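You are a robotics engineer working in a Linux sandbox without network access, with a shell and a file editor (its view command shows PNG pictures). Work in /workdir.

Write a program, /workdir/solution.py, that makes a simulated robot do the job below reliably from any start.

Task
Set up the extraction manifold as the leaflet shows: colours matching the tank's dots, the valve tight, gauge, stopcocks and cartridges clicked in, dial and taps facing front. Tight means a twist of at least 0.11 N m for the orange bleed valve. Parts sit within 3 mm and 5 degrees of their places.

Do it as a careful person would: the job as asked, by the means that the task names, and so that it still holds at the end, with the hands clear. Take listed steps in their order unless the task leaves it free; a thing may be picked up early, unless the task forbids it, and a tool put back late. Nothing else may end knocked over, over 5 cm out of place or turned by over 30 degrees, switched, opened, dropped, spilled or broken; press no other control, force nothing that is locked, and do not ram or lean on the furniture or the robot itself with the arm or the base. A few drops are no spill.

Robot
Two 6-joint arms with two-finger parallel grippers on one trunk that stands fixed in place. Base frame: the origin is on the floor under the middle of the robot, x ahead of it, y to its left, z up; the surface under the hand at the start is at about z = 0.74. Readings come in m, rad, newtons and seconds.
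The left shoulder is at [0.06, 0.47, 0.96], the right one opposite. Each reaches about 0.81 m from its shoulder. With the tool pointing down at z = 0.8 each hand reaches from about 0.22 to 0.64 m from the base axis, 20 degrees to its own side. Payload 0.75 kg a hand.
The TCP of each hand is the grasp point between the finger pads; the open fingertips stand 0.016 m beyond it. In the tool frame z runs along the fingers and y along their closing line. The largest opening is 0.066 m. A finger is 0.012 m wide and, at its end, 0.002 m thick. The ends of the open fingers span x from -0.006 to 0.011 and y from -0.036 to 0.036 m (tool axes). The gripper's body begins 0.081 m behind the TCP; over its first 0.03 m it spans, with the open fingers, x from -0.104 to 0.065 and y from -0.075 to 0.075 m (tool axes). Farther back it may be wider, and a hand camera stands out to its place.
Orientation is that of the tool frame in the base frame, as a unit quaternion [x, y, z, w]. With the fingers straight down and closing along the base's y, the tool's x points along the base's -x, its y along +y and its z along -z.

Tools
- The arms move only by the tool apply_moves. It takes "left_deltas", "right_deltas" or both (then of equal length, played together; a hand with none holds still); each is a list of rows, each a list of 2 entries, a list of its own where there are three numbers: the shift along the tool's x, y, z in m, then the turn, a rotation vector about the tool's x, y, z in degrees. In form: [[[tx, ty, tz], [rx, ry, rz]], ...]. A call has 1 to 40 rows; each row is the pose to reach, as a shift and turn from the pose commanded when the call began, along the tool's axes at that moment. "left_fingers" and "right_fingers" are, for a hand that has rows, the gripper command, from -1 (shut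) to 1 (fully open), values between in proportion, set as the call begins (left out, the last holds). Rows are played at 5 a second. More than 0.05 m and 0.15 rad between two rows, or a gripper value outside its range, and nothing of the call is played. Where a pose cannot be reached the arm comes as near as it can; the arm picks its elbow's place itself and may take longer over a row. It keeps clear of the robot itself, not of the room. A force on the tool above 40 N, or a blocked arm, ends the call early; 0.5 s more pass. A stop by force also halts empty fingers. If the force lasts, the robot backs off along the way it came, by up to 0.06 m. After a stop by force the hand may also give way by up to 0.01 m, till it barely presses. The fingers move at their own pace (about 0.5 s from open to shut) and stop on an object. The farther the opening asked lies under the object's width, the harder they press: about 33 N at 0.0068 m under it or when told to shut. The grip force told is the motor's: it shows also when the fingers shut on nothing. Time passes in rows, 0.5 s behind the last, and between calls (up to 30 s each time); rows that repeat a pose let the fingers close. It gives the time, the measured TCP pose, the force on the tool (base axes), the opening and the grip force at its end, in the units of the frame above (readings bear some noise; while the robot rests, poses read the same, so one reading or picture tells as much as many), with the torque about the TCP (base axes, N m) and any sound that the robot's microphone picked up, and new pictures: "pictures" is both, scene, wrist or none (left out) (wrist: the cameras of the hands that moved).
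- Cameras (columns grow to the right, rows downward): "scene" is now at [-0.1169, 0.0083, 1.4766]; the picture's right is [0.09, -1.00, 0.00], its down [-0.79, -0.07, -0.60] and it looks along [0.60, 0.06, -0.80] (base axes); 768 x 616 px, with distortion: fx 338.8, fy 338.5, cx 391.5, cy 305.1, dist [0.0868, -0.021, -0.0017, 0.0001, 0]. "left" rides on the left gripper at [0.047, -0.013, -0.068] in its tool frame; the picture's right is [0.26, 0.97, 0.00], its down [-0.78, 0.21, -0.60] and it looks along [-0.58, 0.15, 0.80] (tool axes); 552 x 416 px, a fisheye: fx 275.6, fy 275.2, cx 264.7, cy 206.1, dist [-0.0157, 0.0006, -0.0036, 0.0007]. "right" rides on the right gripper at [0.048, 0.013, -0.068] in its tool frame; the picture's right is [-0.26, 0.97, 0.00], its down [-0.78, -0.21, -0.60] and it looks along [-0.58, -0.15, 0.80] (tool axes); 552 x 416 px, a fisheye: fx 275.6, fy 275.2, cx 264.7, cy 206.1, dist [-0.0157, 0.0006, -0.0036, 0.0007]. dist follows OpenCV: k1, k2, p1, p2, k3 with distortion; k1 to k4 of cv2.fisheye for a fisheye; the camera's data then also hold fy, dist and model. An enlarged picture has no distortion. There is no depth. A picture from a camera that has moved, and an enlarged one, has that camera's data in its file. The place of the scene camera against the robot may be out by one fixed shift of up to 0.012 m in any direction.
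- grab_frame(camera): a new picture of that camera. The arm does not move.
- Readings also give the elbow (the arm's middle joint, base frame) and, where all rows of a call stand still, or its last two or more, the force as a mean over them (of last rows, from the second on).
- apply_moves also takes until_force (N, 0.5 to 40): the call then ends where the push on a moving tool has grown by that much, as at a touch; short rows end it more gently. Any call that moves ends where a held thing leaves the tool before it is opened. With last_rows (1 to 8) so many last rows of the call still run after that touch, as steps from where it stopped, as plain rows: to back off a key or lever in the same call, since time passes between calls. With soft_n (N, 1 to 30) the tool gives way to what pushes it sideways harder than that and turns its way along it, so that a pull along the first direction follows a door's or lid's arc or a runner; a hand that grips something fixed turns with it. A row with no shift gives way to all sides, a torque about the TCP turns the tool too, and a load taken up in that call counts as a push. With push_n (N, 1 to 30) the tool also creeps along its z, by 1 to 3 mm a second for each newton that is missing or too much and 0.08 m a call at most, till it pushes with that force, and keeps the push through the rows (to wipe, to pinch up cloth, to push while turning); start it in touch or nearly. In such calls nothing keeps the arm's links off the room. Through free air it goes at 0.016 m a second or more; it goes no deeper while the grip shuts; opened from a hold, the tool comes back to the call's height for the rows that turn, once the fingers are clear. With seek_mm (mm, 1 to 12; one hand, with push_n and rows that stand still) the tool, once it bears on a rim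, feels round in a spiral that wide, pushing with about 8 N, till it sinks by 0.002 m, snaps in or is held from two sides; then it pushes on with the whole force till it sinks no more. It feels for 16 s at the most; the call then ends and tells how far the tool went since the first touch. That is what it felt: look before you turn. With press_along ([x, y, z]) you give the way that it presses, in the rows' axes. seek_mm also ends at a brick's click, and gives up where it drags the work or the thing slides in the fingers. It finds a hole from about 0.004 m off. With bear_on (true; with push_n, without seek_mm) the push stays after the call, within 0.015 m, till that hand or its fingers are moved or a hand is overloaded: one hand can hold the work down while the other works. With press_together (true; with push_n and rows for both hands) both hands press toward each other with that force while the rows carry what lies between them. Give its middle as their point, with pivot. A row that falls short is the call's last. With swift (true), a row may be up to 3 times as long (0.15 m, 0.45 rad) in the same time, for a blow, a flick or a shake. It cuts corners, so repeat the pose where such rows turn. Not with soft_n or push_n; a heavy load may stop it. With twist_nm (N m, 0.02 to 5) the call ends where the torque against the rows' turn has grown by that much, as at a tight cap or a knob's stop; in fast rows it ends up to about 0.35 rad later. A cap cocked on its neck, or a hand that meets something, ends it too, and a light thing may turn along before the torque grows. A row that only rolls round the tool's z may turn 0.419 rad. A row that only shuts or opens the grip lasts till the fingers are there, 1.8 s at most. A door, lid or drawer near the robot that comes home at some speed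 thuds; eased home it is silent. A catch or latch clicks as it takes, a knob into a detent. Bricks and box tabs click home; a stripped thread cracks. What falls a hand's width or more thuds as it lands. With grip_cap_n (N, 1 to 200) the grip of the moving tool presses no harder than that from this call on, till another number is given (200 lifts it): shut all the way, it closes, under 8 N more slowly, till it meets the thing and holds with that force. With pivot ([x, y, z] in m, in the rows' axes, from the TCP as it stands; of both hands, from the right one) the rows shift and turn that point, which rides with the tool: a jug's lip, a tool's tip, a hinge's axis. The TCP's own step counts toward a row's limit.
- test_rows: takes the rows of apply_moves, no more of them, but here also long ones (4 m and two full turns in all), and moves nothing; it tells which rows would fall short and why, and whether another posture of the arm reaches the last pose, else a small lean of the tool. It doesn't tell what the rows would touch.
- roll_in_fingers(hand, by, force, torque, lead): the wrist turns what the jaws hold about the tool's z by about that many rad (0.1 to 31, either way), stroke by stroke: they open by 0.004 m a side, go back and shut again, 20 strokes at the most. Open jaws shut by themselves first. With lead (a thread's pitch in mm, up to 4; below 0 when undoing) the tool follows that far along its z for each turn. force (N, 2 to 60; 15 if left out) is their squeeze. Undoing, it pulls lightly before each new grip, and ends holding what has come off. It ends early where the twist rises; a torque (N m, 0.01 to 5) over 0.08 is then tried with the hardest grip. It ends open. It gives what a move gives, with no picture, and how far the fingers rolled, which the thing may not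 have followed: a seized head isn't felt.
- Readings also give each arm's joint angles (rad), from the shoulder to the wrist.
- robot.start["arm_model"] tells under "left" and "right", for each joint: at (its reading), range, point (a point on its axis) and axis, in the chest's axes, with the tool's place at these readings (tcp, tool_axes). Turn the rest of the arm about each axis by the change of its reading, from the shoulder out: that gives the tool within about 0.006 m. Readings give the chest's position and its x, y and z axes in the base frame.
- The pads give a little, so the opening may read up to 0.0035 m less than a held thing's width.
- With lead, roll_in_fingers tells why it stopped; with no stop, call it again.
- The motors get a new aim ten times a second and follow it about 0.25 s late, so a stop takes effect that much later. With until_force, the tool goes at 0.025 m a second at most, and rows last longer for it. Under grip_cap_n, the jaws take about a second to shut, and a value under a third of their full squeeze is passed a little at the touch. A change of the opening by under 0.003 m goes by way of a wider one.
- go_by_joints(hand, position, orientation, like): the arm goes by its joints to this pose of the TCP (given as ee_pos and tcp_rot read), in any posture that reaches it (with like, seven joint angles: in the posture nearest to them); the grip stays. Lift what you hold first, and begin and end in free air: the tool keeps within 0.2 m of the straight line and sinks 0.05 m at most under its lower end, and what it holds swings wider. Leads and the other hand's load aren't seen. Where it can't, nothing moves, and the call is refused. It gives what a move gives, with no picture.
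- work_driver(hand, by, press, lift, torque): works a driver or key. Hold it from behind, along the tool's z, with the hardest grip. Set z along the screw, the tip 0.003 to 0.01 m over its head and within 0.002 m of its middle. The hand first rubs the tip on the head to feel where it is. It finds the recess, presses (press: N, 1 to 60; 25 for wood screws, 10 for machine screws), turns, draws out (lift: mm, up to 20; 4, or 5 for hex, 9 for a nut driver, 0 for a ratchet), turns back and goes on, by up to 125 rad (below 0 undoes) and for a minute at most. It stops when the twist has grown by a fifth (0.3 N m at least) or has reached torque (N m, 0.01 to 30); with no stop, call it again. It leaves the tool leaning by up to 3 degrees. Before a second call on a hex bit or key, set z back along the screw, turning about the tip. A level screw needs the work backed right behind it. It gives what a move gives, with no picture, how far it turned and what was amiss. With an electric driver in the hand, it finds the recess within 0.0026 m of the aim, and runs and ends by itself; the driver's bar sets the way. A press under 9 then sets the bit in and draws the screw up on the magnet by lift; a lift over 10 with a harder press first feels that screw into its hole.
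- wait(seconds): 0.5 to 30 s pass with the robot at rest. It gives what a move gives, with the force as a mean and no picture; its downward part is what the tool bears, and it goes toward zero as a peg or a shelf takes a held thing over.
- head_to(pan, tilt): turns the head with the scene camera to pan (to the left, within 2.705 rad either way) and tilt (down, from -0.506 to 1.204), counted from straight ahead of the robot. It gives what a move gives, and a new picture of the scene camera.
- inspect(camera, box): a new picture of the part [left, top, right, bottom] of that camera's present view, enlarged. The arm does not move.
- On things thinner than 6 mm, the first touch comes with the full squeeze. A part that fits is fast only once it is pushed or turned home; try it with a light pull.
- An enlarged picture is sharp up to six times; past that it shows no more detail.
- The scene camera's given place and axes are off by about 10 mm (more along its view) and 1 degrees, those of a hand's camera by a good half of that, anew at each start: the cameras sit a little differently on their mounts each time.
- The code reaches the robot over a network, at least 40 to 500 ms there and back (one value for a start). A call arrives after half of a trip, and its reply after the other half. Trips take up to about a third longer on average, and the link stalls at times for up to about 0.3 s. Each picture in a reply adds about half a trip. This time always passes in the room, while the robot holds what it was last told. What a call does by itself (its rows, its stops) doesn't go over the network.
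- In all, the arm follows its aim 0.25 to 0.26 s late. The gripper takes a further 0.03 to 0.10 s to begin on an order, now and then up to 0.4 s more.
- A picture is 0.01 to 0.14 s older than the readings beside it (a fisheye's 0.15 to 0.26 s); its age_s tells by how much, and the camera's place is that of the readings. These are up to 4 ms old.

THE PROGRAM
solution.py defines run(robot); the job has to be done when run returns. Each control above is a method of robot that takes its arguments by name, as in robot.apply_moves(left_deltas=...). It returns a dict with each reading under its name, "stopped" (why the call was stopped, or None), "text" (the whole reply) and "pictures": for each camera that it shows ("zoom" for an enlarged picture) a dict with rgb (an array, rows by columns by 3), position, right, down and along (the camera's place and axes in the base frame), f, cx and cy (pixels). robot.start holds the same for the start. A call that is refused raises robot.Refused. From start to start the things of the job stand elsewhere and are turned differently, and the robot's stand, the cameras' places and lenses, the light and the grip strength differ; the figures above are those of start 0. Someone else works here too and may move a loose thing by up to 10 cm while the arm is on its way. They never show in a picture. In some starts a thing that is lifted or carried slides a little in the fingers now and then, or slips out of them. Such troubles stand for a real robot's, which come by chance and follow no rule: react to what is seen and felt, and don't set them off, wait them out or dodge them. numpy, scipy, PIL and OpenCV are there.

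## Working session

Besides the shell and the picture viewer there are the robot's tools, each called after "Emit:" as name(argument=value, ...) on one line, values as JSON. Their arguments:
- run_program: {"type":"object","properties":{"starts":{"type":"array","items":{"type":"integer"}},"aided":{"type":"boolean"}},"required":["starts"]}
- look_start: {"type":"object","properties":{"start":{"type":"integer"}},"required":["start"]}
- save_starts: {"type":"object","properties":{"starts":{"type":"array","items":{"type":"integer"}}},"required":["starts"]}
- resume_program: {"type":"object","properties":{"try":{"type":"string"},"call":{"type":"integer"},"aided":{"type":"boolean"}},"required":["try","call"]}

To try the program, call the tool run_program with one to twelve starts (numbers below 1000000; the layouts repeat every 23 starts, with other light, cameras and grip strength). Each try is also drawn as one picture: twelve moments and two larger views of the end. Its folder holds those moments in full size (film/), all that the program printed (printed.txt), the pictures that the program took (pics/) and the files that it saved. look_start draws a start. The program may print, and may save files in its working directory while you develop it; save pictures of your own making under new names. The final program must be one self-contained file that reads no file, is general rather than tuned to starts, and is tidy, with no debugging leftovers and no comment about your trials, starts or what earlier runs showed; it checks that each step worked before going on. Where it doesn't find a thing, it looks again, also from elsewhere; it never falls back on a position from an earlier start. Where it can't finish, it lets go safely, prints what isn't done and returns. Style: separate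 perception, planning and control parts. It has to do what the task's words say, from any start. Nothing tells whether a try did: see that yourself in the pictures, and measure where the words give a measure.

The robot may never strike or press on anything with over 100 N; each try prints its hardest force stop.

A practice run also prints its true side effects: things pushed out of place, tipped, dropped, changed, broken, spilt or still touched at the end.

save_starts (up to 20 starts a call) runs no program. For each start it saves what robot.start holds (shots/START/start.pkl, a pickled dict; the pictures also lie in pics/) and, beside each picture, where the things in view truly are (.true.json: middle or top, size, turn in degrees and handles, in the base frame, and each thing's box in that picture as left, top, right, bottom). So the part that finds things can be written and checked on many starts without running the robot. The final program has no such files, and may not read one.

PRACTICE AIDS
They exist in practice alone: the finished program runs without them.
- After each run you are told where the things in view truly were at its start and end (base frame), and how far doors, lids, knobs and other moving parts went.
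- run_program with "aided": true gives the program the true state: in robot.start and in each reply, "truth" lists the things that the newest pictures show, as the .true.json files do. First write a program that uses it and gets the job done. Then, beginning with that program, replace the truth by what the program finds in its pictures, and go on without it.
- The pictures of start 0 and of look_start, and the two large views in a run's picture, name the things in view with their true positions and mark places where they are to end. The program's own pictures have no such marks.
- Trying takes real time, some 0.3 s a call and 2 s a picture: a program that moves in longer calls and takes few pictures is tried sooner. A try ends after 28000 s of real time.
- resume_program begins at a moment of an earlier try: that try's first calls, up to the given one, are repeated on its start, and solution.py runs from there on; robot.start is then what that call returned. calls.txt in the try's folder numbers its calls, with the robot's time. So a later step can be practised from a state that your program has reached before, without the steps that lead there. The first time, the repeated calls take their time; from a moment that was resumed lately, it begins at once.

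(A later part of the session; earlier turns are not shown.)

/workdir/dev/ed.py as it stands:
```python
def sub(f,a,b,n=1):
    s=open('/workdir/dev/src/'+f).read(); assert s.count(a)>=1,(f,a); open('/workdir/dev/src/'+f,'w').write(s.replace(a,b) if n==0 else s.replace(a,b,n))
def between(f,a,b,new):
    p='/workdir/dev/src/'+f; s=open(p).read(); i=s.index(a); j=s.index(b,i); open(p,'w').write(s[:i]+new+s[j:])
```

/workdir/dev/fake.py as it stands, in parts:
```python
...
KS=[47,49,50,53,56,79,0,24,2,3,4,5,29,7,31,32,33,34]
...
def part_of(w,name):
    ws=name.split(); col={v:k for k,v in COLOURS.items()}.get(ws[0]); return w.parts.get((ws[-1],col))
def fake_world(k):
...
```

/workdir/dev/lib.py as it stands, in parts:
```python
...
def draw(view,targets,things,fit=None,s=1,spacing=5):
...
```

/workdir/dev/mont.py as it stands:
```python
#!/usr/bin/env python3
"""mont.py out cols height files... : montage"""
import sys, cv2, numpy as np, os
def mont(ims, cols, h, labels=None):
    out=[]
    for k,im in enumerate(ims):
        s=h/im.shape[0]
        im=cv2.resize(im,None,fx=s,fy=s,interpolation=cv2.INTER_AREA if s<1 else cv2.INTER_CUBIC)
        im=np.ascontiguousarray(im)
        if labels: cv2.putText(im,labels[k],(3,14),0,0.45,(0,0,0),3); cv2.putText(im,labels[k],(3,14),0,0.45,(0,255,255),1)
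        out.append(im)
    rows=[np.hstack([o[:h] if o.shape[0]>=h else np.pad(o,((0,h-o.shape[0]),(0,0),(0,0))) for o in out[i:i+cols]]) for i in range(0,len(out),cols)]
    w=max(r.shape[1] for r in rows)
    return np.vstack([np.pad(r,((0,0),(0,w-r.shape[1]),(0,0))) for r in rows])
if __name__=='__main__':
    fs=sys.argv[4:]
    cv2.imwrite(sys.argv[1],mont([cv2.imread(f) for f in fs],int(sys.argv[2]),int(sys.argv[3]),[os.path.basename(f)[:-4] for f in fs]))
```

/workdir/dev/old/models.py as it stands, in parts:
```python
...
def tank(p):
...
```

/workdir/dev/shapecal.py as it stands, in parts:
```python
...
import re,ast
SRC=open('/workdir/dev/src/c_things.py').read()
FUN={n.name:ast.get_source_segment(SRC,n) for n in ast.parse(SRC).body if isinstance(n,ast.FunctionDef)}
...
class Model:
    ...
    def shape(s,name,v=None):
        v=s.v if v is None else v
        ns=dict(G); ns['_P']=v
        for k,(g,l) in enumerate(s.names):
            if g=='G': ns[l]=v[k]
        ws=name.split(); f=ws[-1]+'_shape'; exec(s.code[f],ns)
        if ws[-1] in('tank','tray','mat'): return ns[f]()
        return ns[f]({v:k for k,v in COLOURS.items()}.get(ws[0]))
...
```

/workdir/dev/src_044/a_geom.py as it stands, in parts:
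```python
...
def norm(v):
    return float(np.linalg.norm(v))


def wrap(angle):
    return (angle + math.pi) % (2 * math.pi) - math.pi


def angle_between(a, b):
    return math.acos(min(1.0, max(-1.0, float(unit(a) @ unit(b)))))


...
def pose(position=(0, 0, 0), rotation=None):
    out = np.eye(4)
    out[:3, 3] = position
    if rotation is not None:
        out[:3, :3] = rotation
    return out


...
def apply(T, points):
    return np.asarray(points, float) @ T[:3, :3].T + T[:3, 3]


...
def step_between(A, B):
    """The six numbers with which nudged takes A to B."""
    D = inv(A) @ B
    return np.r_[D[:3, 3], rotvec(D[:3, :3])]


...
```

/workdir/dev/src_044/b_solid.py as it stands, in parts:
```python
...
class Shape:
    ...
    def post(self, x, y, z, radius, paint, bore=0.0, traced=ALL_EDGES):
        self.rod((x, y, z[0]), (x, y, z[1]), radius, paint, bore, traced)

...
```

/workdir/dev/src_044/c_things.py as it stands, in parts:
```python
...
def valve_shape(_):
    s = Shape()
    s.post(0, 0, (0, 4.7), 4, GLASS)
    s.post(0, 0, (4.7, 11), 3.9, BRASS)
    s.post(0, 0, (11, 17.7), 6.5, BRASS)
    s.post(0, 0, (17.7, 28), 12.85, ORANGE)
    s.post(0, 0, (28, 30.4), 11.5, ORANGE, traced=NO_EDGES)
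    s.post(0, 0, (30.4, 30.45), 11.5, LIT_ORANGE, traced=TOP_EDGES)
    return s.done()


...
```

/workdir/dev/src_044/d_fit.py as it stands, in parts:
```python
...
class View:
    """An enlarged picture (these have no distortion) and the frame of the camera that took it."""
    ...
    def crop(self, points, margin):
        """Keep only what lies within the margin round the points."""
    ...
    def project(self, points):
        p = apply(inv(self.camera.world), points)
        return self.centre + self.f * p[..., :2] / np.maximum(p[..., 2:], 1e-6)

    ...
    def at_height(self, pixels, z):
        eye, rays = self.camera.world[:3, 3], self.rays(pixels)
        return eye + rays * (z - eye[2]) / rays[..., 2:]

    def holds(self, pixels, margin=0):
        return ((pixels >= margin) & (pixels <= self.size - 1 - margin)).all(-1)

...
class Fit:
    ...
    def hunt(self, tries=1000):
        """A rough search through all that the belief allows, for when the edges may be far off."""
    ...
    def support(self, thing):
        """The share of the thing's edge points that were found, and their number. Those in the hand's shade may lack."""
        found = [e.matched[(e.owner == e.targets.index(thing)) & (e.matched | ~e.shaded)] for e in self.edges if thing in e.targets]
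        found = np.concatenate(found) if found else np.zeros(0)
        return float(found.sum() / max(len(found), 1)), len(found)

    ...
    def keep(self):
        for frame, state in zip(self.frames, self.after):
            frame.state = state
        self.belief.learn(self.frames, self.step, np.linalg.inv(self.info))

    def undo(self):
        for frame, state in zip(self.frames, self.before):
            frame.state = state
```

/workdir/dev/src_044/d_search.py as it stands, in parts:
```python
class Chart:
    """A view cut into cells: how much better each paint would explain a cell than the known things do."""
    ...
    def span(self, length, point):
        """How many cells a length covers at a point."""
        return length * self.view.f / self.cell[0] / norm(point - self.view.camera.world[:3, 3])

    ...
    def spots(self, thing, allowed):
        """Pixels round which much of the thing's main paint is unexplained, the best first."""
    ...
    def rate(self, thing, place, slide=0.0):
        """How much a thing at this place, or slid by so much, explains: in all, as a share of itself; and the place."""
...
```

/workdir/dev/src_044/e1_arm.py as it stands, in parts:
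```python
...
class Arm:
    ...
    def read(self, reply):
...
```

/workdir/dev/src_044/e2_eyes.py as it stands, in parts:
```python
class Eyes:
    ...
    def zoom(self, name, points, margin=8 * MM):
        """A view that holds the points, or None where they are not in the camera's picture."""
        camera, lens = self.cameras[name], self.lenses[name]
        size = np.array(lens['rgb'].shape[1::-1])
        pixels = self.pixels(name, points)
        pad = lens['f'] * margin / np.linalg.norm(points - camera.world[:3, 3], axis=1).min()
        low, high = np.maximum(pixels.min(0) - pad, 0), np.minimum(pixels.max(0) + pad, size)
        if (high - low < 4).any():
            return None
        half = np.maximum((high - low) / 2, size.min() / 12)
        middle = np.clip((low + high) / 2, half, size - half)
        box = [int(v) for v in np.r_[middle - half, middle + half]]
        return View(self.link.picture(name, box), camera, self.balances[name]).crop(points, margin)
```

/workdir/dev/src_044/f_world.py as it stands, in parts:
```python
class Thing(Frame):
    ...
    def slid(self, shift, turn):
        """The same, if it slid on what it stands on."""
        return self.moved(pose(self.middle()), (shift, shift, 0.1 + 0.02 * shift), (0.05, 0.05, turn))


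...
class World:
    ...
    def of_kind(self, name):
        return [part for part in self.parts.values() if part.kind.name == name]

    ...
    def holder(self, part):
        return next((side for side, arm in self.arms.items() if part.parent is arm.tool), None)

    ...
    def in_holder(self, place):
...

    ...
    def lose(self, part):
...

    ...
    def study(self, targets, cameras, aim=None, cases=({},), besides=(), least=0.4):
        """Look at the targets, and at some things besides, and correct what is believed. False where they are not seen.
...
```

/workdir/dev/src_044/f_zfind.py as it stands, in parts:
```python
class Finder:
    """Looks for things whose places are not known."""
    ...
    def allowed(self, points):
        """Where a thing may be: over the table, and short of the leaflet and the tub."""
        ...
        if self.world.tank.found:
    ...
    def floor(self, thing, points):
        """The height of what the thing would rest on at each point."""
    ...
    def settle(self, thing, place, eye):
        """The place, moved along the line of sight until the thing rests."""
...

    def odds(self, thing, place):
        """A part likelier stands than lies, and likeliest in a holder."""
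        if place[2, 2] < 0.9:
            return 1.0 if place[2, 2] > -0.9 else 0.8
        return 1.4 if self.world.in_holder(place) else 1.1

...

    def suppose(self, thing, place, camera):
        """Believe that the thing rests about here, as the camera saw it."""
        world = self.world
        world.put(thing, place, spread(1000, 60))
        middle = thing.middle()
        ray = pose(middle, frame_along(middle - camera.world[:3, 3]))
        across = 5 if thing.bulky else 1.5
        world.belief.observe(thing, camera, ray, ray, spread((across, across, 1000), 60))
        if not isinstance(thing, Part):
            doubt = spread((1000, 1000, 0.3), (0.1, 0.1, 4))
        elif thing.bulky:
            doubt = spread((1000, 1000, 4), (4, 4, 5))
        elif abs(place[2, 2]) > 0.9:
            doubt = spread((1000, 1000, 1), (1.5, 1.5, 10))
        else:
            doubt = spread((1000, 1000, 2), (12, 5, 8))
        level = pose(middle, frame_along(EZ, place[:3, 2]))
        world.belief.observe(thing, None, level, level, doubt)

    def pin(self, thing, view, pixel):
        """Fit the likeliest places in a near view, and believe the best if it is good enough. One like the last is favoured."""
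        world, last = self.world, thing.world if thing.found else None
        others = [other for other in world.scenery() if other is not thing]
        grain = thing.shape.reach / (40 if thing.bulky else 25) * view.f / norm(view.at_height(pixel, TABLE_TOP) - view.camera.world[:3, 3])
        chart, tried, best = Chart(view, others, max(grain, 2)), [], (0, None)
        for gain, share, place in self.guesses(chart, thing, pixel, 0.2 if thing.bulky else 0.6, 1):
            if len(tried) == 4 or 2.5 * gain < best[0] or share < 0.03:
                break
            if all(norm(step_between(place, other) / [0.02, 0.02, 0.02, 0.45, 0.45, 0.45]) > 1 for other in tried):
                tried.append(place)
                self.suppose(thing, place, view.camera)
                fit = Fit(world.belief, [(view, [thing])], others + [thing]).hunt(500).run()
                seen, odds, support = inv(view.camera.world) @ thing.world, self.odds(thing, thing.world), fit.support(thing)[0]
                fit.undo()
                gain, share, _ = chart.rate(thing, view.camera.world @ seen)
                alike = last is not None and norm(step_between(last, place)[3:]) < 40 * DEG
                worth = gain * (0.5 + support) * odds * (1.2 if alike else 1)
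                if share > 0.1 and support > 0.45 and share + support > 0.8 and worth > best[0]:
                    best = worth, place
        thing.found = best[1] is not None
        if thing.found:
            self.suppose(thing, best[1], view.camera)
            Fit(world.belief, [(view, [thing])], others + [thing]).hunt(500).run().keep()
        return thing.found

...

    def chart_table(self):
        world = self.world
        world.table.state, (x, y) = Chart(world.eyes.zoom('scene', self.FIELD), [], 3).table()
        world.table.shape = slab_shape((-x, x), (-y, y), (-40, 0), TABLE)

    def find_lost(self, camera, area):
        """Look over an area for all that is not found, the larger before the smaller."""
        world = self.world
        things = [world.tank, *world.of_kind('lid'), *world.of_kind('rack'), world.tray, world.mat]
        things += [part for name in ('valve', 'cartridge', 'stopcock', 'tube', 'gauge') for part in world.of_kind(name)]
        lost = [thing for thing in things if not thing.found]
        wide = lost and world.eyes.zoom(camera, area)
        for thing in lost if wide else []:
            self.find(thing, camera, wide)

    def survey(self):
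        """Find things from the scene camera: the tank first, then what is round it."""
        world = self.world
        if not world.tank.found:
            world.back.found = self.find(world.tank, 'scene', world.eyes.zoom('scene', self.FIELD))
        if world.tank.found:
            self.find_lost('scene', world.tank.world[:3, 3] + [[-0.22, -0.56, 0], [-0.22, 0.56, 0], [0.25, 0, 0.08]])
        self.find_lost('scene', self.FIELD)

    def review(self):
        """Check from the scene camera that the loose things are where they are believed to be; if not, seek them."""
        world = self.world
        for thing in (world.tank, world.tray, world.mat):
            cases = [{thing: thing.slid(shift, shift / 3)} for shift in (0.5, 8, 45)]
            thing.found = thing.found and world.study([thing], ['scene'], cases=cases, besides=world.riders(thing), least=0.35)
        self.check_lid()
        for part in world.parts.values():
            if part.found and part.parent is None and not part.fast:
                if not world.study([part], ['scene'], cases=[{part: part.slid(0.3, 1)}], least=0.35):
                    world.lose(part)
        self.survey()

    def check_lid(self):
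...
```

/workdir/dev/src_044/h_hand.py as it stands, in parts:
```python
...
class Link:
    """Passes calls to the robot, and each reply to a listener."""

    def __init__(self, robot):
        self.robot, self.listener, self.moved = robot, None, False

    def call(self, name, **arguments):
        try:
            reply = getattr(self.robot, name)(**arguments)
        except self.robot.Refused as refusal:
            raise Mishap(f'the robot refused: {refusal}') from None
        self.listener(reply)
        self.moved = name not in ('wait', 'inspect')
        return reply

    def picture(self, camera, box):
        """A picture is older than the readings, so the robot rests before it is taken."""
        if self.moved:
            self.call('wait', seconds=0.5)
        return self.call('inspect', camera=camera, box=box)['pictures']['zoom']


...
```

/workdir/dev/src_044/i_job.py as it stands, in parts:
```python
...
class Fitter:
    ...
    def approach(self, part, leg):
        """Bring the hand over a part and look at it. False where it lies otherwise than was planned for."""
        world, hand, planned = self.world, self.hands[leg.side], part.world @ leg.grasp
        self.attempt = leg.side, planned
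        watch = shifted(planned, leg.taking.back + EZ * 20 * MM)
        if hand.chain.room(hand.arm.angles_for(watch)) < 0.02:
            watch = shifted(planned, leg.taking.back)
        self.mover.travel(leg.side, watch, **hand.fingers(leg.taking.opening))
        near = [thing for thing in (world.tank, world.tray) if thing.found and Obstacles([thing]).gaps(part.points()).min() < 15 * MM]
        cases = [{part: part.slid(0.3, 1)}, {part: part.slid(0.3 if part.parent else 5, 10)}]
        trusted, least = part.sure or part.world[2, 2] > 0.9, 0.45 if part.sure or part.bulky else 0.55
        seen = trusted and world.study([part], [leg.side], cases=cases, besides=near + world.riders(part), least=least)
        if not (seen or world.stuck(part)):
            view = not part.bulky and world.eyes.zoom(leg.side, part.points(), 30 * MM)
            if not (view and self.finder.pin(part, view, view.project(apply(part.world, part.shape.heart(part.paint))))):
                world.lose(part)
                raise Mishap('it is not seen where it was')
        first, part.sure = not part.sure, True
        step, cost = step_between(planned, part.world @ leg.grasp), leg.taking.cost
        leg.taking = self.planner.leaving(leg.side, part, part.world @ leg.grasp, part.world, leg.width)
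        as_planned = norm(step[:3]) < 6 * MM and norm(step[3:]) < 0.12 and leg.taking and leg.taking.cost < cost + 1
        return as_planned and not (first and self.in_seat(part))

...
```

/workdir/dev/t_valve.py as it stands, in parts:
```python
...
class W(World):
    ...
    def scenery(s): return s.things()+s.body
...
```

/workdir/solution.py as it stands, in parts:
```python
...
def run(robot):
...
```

```bash
cd /workdir; cat > /tmp/e.py <<'EOF'
from ed import *
sub('c_things',"""    s.post(0, 0, (11, 17.7), 6.5, BRASS)
    s.post(0, 0, (17.7, 28)""","""    s.post(0, 0, (11, 11.1), 7.4, BRASS)
    s.post(0, 0, (11.1, 17.7), 7.4, UNKNOWN, traced=NO_EDGES)
    s.post(0, 0, (17.7, 28)""")
sub('h_hand',"self.robot, self.listener, self.moved = robot, None, False","self.robot, self.listener, self.moved, self.shots = robot, None, False, []")
sub('h_hand',"""        self.moved = name not in ('wait', 'inspect')
        return reply
""","""        self.moved = name not in ('wait', 'inspect')
        self.shots = self.shots if name == 'inspect' else []
        return reply
""")
sub('h_hand','''    """Passes calls to the robot, and each reply to a listener."""''','''    """Passes calls to the robot, and each reply to a listener. Its shots are the pictures that are still up to date."""''')
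sub('h_hand',"""        return self.call('inspect', camera=camera, box=box)['pictures']['zoom']
""","""        picture = self.call('inspect', camera=camera, box=box)['pictures']['zoom']
        self.shots.append((camera, max(box[2] - box[0], box[3] - box[1]), picture))
        return picture
""")
sub('e2_eyes',"""        middle = np.clip((low + high) / 2, half, size - half)
        box = [int(v) for v in np.r_[middle - half, middle + half]]
        return View(self.link.picture(name, box), camera, self.balances[name]).crop(points, margin)
""","""        for picture in (picture for taker, width, picture in self.link.shots if taker == name and width < 2.3 * half.max()):
            view = View(picture, camera, self.balances[name])
            if view.holds(view.project(points), pad * view.f / lens['f']).all():
                return view.crop(points, margin)
        middle = np.clip((low + high) / 2, half, size - half)
        box = [int(v) for v in np.r_[middle - half, middle + half]]
        return View(self.link.picture(name, box), camera, self.balances[name]).crop(points, margin)
""")
between('f_zfind',"    def odds(self, thing, place):","    def suppose(self",'''    def merit(self, gain, share, place):
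        """The worth of a guess by what it explains. A part likelier stands than lies, and likeliest in a holder."""
        odds = 1.0 if place[2, 2] < 0.9 else 1.4 if self.world.in_holder(place) else 1.1
        return gain * abs(share) * odds

    def guesses(self, chart, thing, pixel, slide, every):
        """The thing's likeliest places round a pixel, the best first, each after how much it explains."""
        heart, eye, found = thing.shape.heart(thing.paint), chart.view.camera.world[:3, 3], []
        for R in thing.attitudes[::every]:
            height = TABLE_TOP + BOARD + R[2] @ heart - (thing.shape.hull @ R[2]).min()
            place = pose(chart.view.at_height(pixel, height) - R @ heart, R)
            found.append(chart.rate(thing, place, slide * thing.shape.reach))
        places = [place for _, _, place in sorted(found, key=lambda guess: -self.merit(*guess))]
        rests = [round(place[2, 2], 1) for place in places]
        places = [place for k, place in enumerate(places) if k < 12 // every or rests[k] not in rests[:k]]
        step = 1.9 / chart.span(1, places[0][:3, 3])
        found = [chart.rate(thing, self.settle(thing, place, eye), step) for place in places]
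        return sorted(found, key=lambda guess: -self.merit(*guess))

''')
between('f_zfind',"    def pin(self, thing, view, pixel):","    def chart_table(self):",'''    def fit(self, thing, view, place):
        self.suppose(thing, place, view.camera)
        return Fit(self.world.belief, [(view, [thing])], self.world.scenery()).hunt(500).run()

    def trial(self, thing, view, point, last=None):
        """Fit the likeliest places round a point of a near view. Gives the best after its worth, if it is good enough.

        An attitude like that of the last place is favoured.
        """
        before, others = thing.world, [other for other in self.world.scenery() if other is not thing]
        grain = thing.shape.reach / (40 if thing.bulky else 25) * view.f / norm(point - view.camera.world[:3, 3])
        chart, tried, best = Chart(view, others, max(grain, 2)), [], (0, None)
        area = chart.span(MM, point) ** 2
        for gain, share, place in self.guesses(chart, thing, view.project(point), 0.2 if thing.bulky else 0.6, 1):
            if len(tried) == 4 or 3 * self.merit(gain / area, share, place) < best[0] or share < 0.03:
                break
            if all(norm(step_between(place, other) / [0.02, 0.02, 0.02, 0.45, 0.45, 0.45]) > 1 for other in tried):
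                tried.append(place)
                fit = self.fit(thing, view, place)
                seen, (support, count) = inv(view.camera.world) @ thing.world, fit.support(thing)
                fit.undo()
                gain, share, _ = chart.rate(thing, view.camera.world @ seen)
                alike = last is not None and norm(step_between(last, place)[3:]) < 40 * DEG
                worth = self.merit(gain / area, share, place) * (0.5 + support) * (1.2 if alike else 1)
                if share > 0.1 and support > 0.45 and count >= 12 and share + support > 0.8 and worth > best[0]:
                    best = worth, place
        thing.state, thing.found = before, False
        return best

    def pin(self, thing, view, point):
        """Believe the best place round a point of a near view, if it is good enough."""
        _, place = self.trial(thing, view, point, thing.world if thing.found else None)
        if place is not None:
            self.fit(thing, view, place).keep()
        return thing.found

    def leads(self, thing, camera, wide):
        """Near views of the places where a wide view suggests the thing, each with the point of its main paint."""
        chart = Chart(wide, self.world.scenery(), 3 if thing.bulky else 1.5)
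        every = max(1, len(thing.attitudes) // 24)
        found = [self.guesses(chart, thing, pixel, 0.8, every)[0] for pixel in chart.spots(thing, self.allowed)]
        tried = []
        for _, share, place in sorted(found, key=lambda guess: -guess[0] * guess[1] ** 2):
            heart = apply(place, thing.shape.heart(thing.paint))
            new = all(norm(heart - other) > 0.5 * thing.shape.reach for other in tried)
            if new and len(tried) < 4 and share > 0.05 and self.allowed(heart):
                tried.append(heart)
                view = self.world.eyes.zoom(camera, apply(place, thing.shape.hull), 30 * MM)
                if view:
                    yield view, heart

    def find(self, things, camera, wide):
        """Look for things that may be taken for one another. All are tried at all leads, and the best matches come first."""
        offers = [(self.trial(thing, view, heart)[0], thing, view, heart)
                  for thing in things for view, heart in self.leads(thing, camera, wide)]
        for worth, thing, view, heart in sorted(offers, key=lambda offer: -offer[0]):
            if worth > 0 and not thing.found:
                self.pin(thing, view, heart)

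''')
between('f_zfind',"    def find_lost(self, camera, area):","    def review(self):",'''    def find_lost(self, camera, area):
        """Look over an area for all that is not found, the larger before the smaller."""
        world = self.world
        groups = [[world.tank], world.of_kind('lid'), world.of_kind('rack'), [world.tray], [world.mat]]
        groups += [[part for part in world.parts.values() if part.paint == paint] for paint in (ORANGE, *COLOURS, BLACK)]
        groups = [[thing for thing in group if not thing.found] for group in groups]
        wide = any(groups) and world.eyes.zoom(camera, area)
        for group in groups if wide else []:
            self.find(group, camera, wide)

    def survey(self):
        """Find things from the scene camera: the tank first, then what is round it."""
        world = self.world
        if not world.tank.found:
            self.find([world.tank], 'scene', world.eyes.zoom('scene', self.FIELD))
            world.back.found = world.tank.found
        if world.tank.found:
            self.find_lost('scene', world.tank.world[:3, 3] + [[-0.22, -0.56, 0], [-0.22, 0.56, 0], [0.25, 0, 0.08]])
        self.find_lost('scene', self.FIELD)

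''')
sub('f_zfind',"""        for part in world.parts.values():
            if part.found and part.parent is None and not part.fast:
                if not world.study([part], ['scene'], cases=[{part: part.slid(0.3, 1)}], least=0.35):
                    world.lose(part)
        self.survey()
""","""        loose = [part for part in world.parts.values() if part.parent is None and not part.fast]
        for part in loose:
            if part.found and not world.study([part], ['scene'], cases=[{part: part.slid(0.3, 1)}], least=0.35):
                world.lose(part)
        missed = [part.colour for part in loose if part.colour and not part.found]
        for part in loose:
            if part.colour in missed and not part.sure:
                world.lose(part)
        self.survey()
""")
sub('f_zfind',"""are believed to be; if not, seek them.\"\"\"""","""are believed to be; if not, seek them.

        The parts of its colour are sought anew with a lost one, for they may have been taken for it.
        \"\"\"""")
sub('i_job',"self.finder.pin(part, view, view.project(apply(part.world, part.shape.heart(part.paint))))","self.finder.pin(part, view, apply(part.world, part.shape.heart(part.paint)))")
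EOF
PYTHONPATH=dev python3 /tmp/e.py; grep -n "odds\|\.find(" dev/src/*.py
cat > dev/t_find.py <<'EOF'
exec(open('/workdir/dev/fake.py').read())
V=os.environ.get('V','')
def yaw_of(T):
    R=T[:3,:3]; return (math.atan2(R[1,0],R[0,0]) if abs(R[2,2])>.9 else math.atan2(R[1,2],R[0,2]))/DEG
_fit,_trial=Finder.fit,Finder.trial; rec={}; ims=[]
def fit(s,thing,view,place):
    f=_fit(s,thing,view,place); rec[thing]=f.support(thing)[0]
    if V and V in thing.name:
        print('      fit',thing.middle().round(3),'tilt %.0f yaw %.0f'%(angle_between(place[:3,2],EZ)/DEG,yaw_of(place)),'sup %.2f/%d'%f.support(thing),len(ims))
        cv2.imwrite('/tmp/v%d.png'%len(ims),draw(view,[thing],s.world.scenery(),f)); ims.append('/tmp/v%d.png'%len(ims))
    return f
def trial(s,thing,view,point,last=None):
    b=_trial(s,thing,view,point,last); offers.setdefault(thing,[]).append(b[0])
    if V and V in thing.name: print('    trial',point.round(3),'%.0f'%b[0])
    return b
Finder.fit,Finder.trial=fit,trial
for k in [int(a) for a in sys.argv[1:]] or KS:
    r,w=fake_world(k); F=Finder(w); t0=time.time(); offers={}
    F.survey()
    ps={part_of(w,n):t for n,t in r.truth.items()}
    E={p:p.middle()-t['centre'] for p,t in ps.items() if p.found}; bias=np.median([e for p,e in E.items() if not p.bulky],0)
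    print('==',k,'%.0fs'%(time.time()-t0),'pics',r.n,'bias',(bias/MM).round(0),*['%s %s'%(t.name,'%.2f'%rec[t] if t.found else 'NO') for t in (w.tank,w.tray,w.mat)],'min sup %.2f'%min(rec[p] for p in ps if p.found),'gauge',np.round(offers.get(w.parts['gauge',None],[])))
    for p,t in ps.items():
        if not p.found: print('  MISSING',p.name); continue
        e=(E[p]-bias*(not p.bulky))/MM; tilt=angle_between(p.world[:3,2],EZ)/DEG; dy=wrap((yaw_of(p.world)-90-t['yaw'])*DEG)/DEG
        if p.kind.name=='rack': dy=(dy+90)%180-90
        if norm(e)>(45 if p.bulky else 5) or abs(tilt-t['tilt'])>6 or (abs(dy)>12 and not p.kind.round and t['tilt']<20): print('  ',p.name,'err',e.round(0),'tilt %.0f/%d'%(tilt,t['tilt']),'dyaw %.0f'%dy,'%.2f'%rec[p],np.round(offers[p]))
    sys.stdout.flush()
if ims: os.system('python3 /workdir/dev/mont.py /tmp/m.png 6 300 '+' '.join(ims[:24]))
EOF
export OPENBLAS_NUM_THREADS=1; (python3 dev/t_find.py 56 > /tmp/a.txt 2>&1 &) ; V=gauge python3 dev/t_find.py 50 > /tmp/b.txt 2>&1; sleep 8; cat /tmp/a.txt /tmp/b.txt
```

```text
dev/src/f_zfind.py:39:    def odds(self, thing, place):
dev/src/f_zfind.py:52:        found.sort(key=lambda guess: -guess[0] * self.odds(thing, guess[2]))
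dev/src/f_zfind.py:55:        return sorted(found, key=lambda guess: -guess[0] * self.odds(thing, guess[2]))
dev/src/f_zfind.py:89:                seen, odds, support = inv(view.camera.world) @ thing.world, self.odds(thing, thing.world), fit.support(thing)[0]
dev/src/f_zfind.py:93:                worth = gain * (0.5 + support) * odds * (1.2 if alike else 1)
dev/src/f_zfind.py:133:            self.find(thing, camera, wide)
dev/src/f_zfind.py:139:            world.back.found = self.find(world.tank, 'scene', world.eyes.zoom('scene', self.FIELD))
Traceback (most recent call last):
  File "/workdir/dev/t_find.py", line 5, in <module>
    _fit,_trial=Finder.fit,Finder.trial; rec={}; ims=[]
                ^^^^^^^^^^
AttributeError: type object 'Finder' has no attribute 'fit'
Traceback (most recent call last):
  File "/workdir/dev/t_find.py", line 5, in <module>
    _fit,_trial=Finder.fit,Finder.trial; rec={}; ims=[]
                ^^^^^^^^^^
AttributeError: type object 'Finder' has no attribute 'fit'Traceback (most recent call last):
  File "/tmp/e.py", line 2, in <module>
    sub('c_things',"""    s.post(0, 0, (11, 17.7), 6.5, BRASS)
    ~~~^^^^^^^^^^^^^^^^^^^^^^^^^^^^^^^^^^^^^^^^^^^^^^^^^^^^^^^
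        s.post(0, 0, (17.7, 28)""","""    s.post(0, 0, (11, 11.1), 7.4, BRASS)
        ^^^^^^^^^^^^^^^^^^^^^^^^^^^^^^^^^^^^^^^^^^^^^^^^^^^^^^^^^^^^^^^^^^^^^^
        s.post(0, 0, (11.1, 17.7), 7.4, UNKNOWN, traced=NO_EDGES)
        ^^^^^^^^^^^^^^^^^^^^^^^^^^^^^^^^^^^^^^^^^^^^^^^^^^^^^^^^^
        s.post(0, 0, (17.7, 28)""")
        ^^^^^^^^^^^^^^^^^^^^^^^^^^^
  File "/workdir/dev/ed.py", line 2, in sub
    s=open('/workdir/dev/src/'+f).read(); assert s.count(a)>=1,(f,a); open('/workdir/dev/src/'+f,'w').write(s.replace(a,b) if n==0 else s.replace(a,b,n))
      ~~~~^^^^^^^^^^^^^^^^^^^^^^^
FileNotFoundError: [Errno 2] No such file or directory: '/workdir/dev/src/c_things'
```

```bash
cd /workdir; cat dev/ed.py; sed -i "s#open('/workdir/dev/src/'+f#open('/workdir/dev/src/'+f.removesuffix('.py')+'.py'#g" dev/ed.py; PYTHONPATH=dev python3 /tmp/e.py; grep -n "odds\|\.find(" dev/src/*.py
export OPENBLAS_NUM_THREADS=1; (python3 dev/t_find.py 56 > /tmp/a.txt 2>&1 &) ; V=gauge python3 dev/t_find.py 50 > /tmp/b.txt 2>&1; sleep 8; cat /tmp/a.txt /tmp/b.txt
```

```text
def sub(f,a,b,n=1):
    s=open('/workdir/dev/src/'+f).read(); assert s.count(a)>=1,(f,a); open('/workdir/dev/src/'+f,'w').write(s.replace(a,b) if n==0 else s.replace(a,b,n))
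def between(f,a,b,new):
    p='/workdir/dev/src/'+f; s=open(p).read(); i=s.index(a); j=s.index(b,i); open(p,'w').write(s[:i]+new+s[j:])
dev/src/f_zfind.py:39:    def odds(self, thing, place):
dev/src/f_zfind.py:52:        found.sort(key=lambda guess: -guess[0] * self.odds(thing, guess[2]))
dev/src/f_zfind.py:55:        return sorted(found, key=lambda guess: -guess[0] * self.odds(thing, guess[2]))
dev/src/f_zfind.py:89:                seen, odds, support = inv(view.camera.world) @ thing.world, self.odds(thing, thing.world), fit.support(thing)[0]
dev/src/f_zfind.py:93:                worth = gain * (0.5 + support) * odds * (1.2 if alike else 1)
dev/src/f_zfind.py:133:            self.find(thing, camera, wide)
dev/src/f_zfind.py:139:            world.back.found = self.find(world.tank, 'scene', world.eyes.zoom('scene', self.FIELD))
Traceback (most recent call last):
  File "/workdir/dev/t_find.py", line 5, in <module>
    _fit,_trial=Finder.fit,Finder.trial; rec={}; ims=[]
                ^^^^^^^^^^
AttributeError: type object 'Finder' has no attribute 'fit'
Traceback (most recent call last):
  File "/workdir/dev/t_find.py", line 5, in <module>
    _fit,_trial=Finder.fit,Finder.trial; rec={}; ims=[]
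                ^^^^^^^^^^
AttributeError: type object 'Finder' has no attribute 'fit'Traceback (most recent call last):
  File "/tmp/e.py", line 30, in <module>
    between('f_zfind',"    def odds(self, thing, place):","    def suppose(self",'''    def merit(self, gain, share, place):
    ~~~~~~~^^^^^^^^^^^^^^^^^^^^^^^^^^^^^^^^^^^^^^^^^^^^^^^^^^^^^^^^^^^^^^^^^^^^^^^^^^^^^^^^^^^^^^^^^^^^^^^^^^^^^^^^^^^^^^^^^
            """The worth of a guess by what it explains. A part likelier stands than lies, and likeliest in a holder."""
            ^^^^^^^^^^^^^^^^^^^^^^^^^^^^^^^^^^^^^^^^^^^^^^^^^^^^^^^^^^^^^^^^^^^^^^^^^^^^^^^^^^^^^^^^^^^^^^^^^^^^^^^^^^^^
    ...<16 lines>...
    
    
    ''')
    ^^^^
  File "/workdir/dev/ed.py", line 4, in between
    p='/workdir/dev/src/'+f; s=open(p).read(); i=s.index(a); j=s.index(b,i); open(p,'w').write(s[:i]+new+s[j:])
                               ~~~~^^^
FileNotFoundError: [Errno 2] No such file or directory: '/workdir/dev/src/f_zfind'
```

```bash
cd /workdir; sed -i "s#p='/workdir/dev/src/'+f;#p='/workdir/dev/src/'+f.removesuffix('.py')+'.py';#" dev/ed.py; cp dev/src_044/*.py dev/src/; PYTHONPATH=dev python3 /tmp/e.py; grep -n "odds\|\.find(" dev/src/*.py
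export OPENBLAS_NUM_THREADS=1; (python3 dev/t_find.py 56 > /tmp/a.txt 2>&1 &) ; V=gauge python3 dev/t_find.py 50 > /tmp/b.txt 2>&1; sleep 8; cat /tmp/a.txt /tmp/b.txt
```

```text
dev/src/f_zfind.py:41:        odds = 1.0 if place[2, 2] < 0.9 else 1.4 if self.world.in_holder(place) else 1.1
dev/src/f_zfind.py:42:        return gain * abs(share) * odds
dev/src/f_zfind.py:149:            self.find(group, camera, wide)
dev/src/f_zfind.py:155:            self.find([world.tank], 'scene', world.eyes.zoom('scene', self.FIELD))
== 56 81s pics 23 bias [-25. -23.  -0.] tank 0.96 tray 0.79 mat 0.80 min sup 0.79 gauge [  0.   0. 688. 700. 700.]
      fit [ 0.498 -0.387  0.779] tilt 0 yaw 135 sup 0.23/44 0
      fit [ 0.524 -0.417  0.759] tilt 90 yaw 105 sup 0.21/38 1
      fit [ 0.497 -0.389  0.779] tilt 0 yaw -165 sup 0.20/50 2
      fit [ 0.53  -0.41   0.759] tilt 90 yaw 165 sup 0.23/35 3
    trial [ 0.497 -0.39   0.788] 0
      fit [0.531 0.587 0.758] tilt 63 yaw 0 sup 0.16/56 4
      fit [0.536 0.593 0.747] tilt 90 yaw 0 sup 0.30/37 5
      fit [0.548 0.587 0.757] tilt 63 yaw 180 sup 0.28/39 6
      fit [0.529 0.589 0.755] tilt 63 yaw -30 sup 0.14/51 7
    trial [0.54  0.583 0.761] 0
      fit [0.588 0.249 0.75 ] tilt 90 yaw 180 sup 0.00/0 8
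      fit [0.57  0.253 0.75 ] tilt 90 yaw -30 sup 0.67/6 9
    trial [0.576 0.246 0.75 ] 0
      fit [ 0.499 -0.395  0.779] tilt 0 yaw 135 sup 0.20/44 10
      fit [ 0.525 -0.418  0.758] tilt 90 yaw 105 sup 0.21/38 11
      fit [ 0.531 -0.41   0.758] tilt 90 yaw 165 sup 0.19/31 12
      fit [ 0.498 -0.39   0.779] tilt 0 yaw -165 sup 0.12/50 13
    trial [ 0.519 -0.402  0.759] 0
      fit [ 0.499 -0.39   0.779] tilt 0 yaw 135 sup 0.21/43 14
      fit [ 0.525 -0.417  0.758] tilt 90 yaw 105 sup 0.24/33 15
      fit [ 0.529 -0.409  0.76 ] tilt 90 yaw 165 sup 0.29/35 16
      fit [ 0.497 -0.389  0.779] tilt 0 yaw -165 sup 0.12/49 17
    trial [ 0.494 -0.39   0.788] 0
      fit [0.532 0.586 0.758] tilt 63 yaw 0 sup 0.23/53 18
      fit [0.534 0.592 0.747] tilt 90 yaw 0 sup 0.20/41 19
      fit [0.523 0.585 0.757] tilt 63 yaw -30 sup 0.18/56 20
      fit [0.547 0.589 0.757] tilt 63 yaw 180 sup 0.17/40 21
    trial [0.541 0.582 0.761] 0
== 50 85s pics 24 bias [ 25. -35.  -1.] tank 0.91 tray 0.78 mat 0.83 min sup 0.69 gauge [0 0 0 0 0 0]
   rack err [ 40. -27.  -2.] tilt 8/7 dyaw -1 0.99 [24461.     0.     0.     0. 24461.]
   lid err [ 36. -34.   0.] tilt 1/0 dyaw -2 0.95 [30903.     0.     0. 30920.]
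   red stopcock err [ 6. -0.  0.] tilt 1/0 dyaw 179 0.91 [  0.   0. 273. 273.]
  MISSING green cartridge
  MISSING gauge
```

View /tmp/m.png

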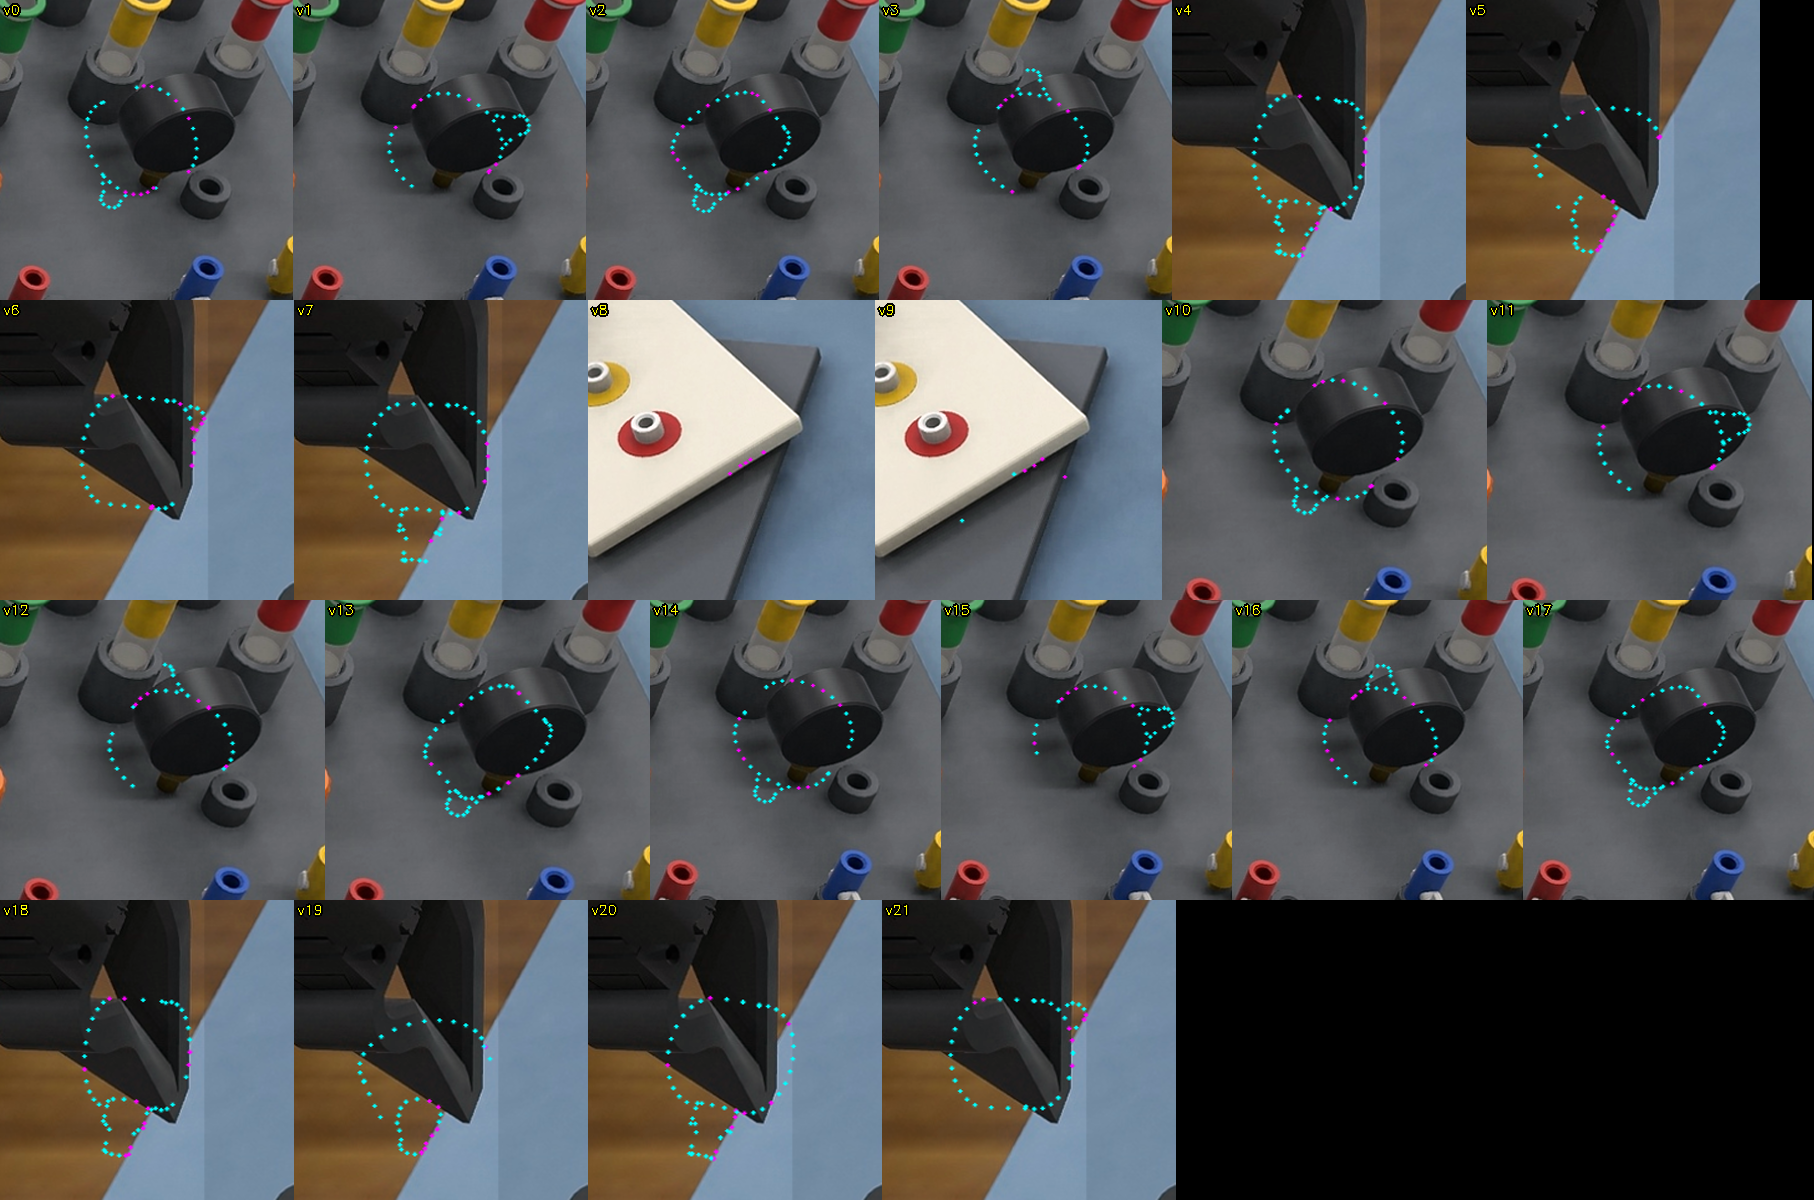

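```bash
cd /workdir; cat > /tmp/g.py <<'EOF'
exec(open('/workdir/dev/fake.py').read())
ims=[]
for k in (50,56,47,53,2,4):
    r,w=fake_world(k); c=np.array(r.truth['vacuum gauge']['centre']); v=w.eyes.zoom('scene',c[None],60*MM)
    light=cv2.GaussianBlur(v.image,(0,0),1).max(2); sat=1-v.image.min(2)/(v.image.max(2)+1e-6); med=np.median(light[sat<.2]); shade=light/med
    col=cv2.applyColorMap((np.floor(shade.clip(0,1.19)*10)/12*255).astype(np.uint8),cv2.COLORMAP_TURBO)
    cv2.imwrite('/tmp/v%d.png'%k,np.vstack([(v.image[...,::-1]*255*1.5).clip(0,255).astype(np.uint8),col])); ims.append('/tmp/v%d.png'%k); print(k,med)
leg=cv2.applyColorMap((np.repeat(np.arange(12),50)[:,None].repeat(60,1)/12*255).astype(np.uint8),cv2.COLORMAP_TURBO)
for i in range(12): cv2.putText(leg,'%.1f'%(i/10),(5,i*50+30),0,.7,(255,255,255),2)
cv2.imwrite('/tmp/leg.png',leg)
os.system('python3 /workdir/dev/mont.py /tmp/m.png 7 620 '+' '.join(ims)+' /tmp/leg.png')
EOF
OPENBLAS_NUM_THREADS=1 python3 /tmp/g.py
```

```text
50 0.35394588
56 0.35880828
47 0.37881482
53 0.43438733
2 0.22525266
4 0.35956782
```

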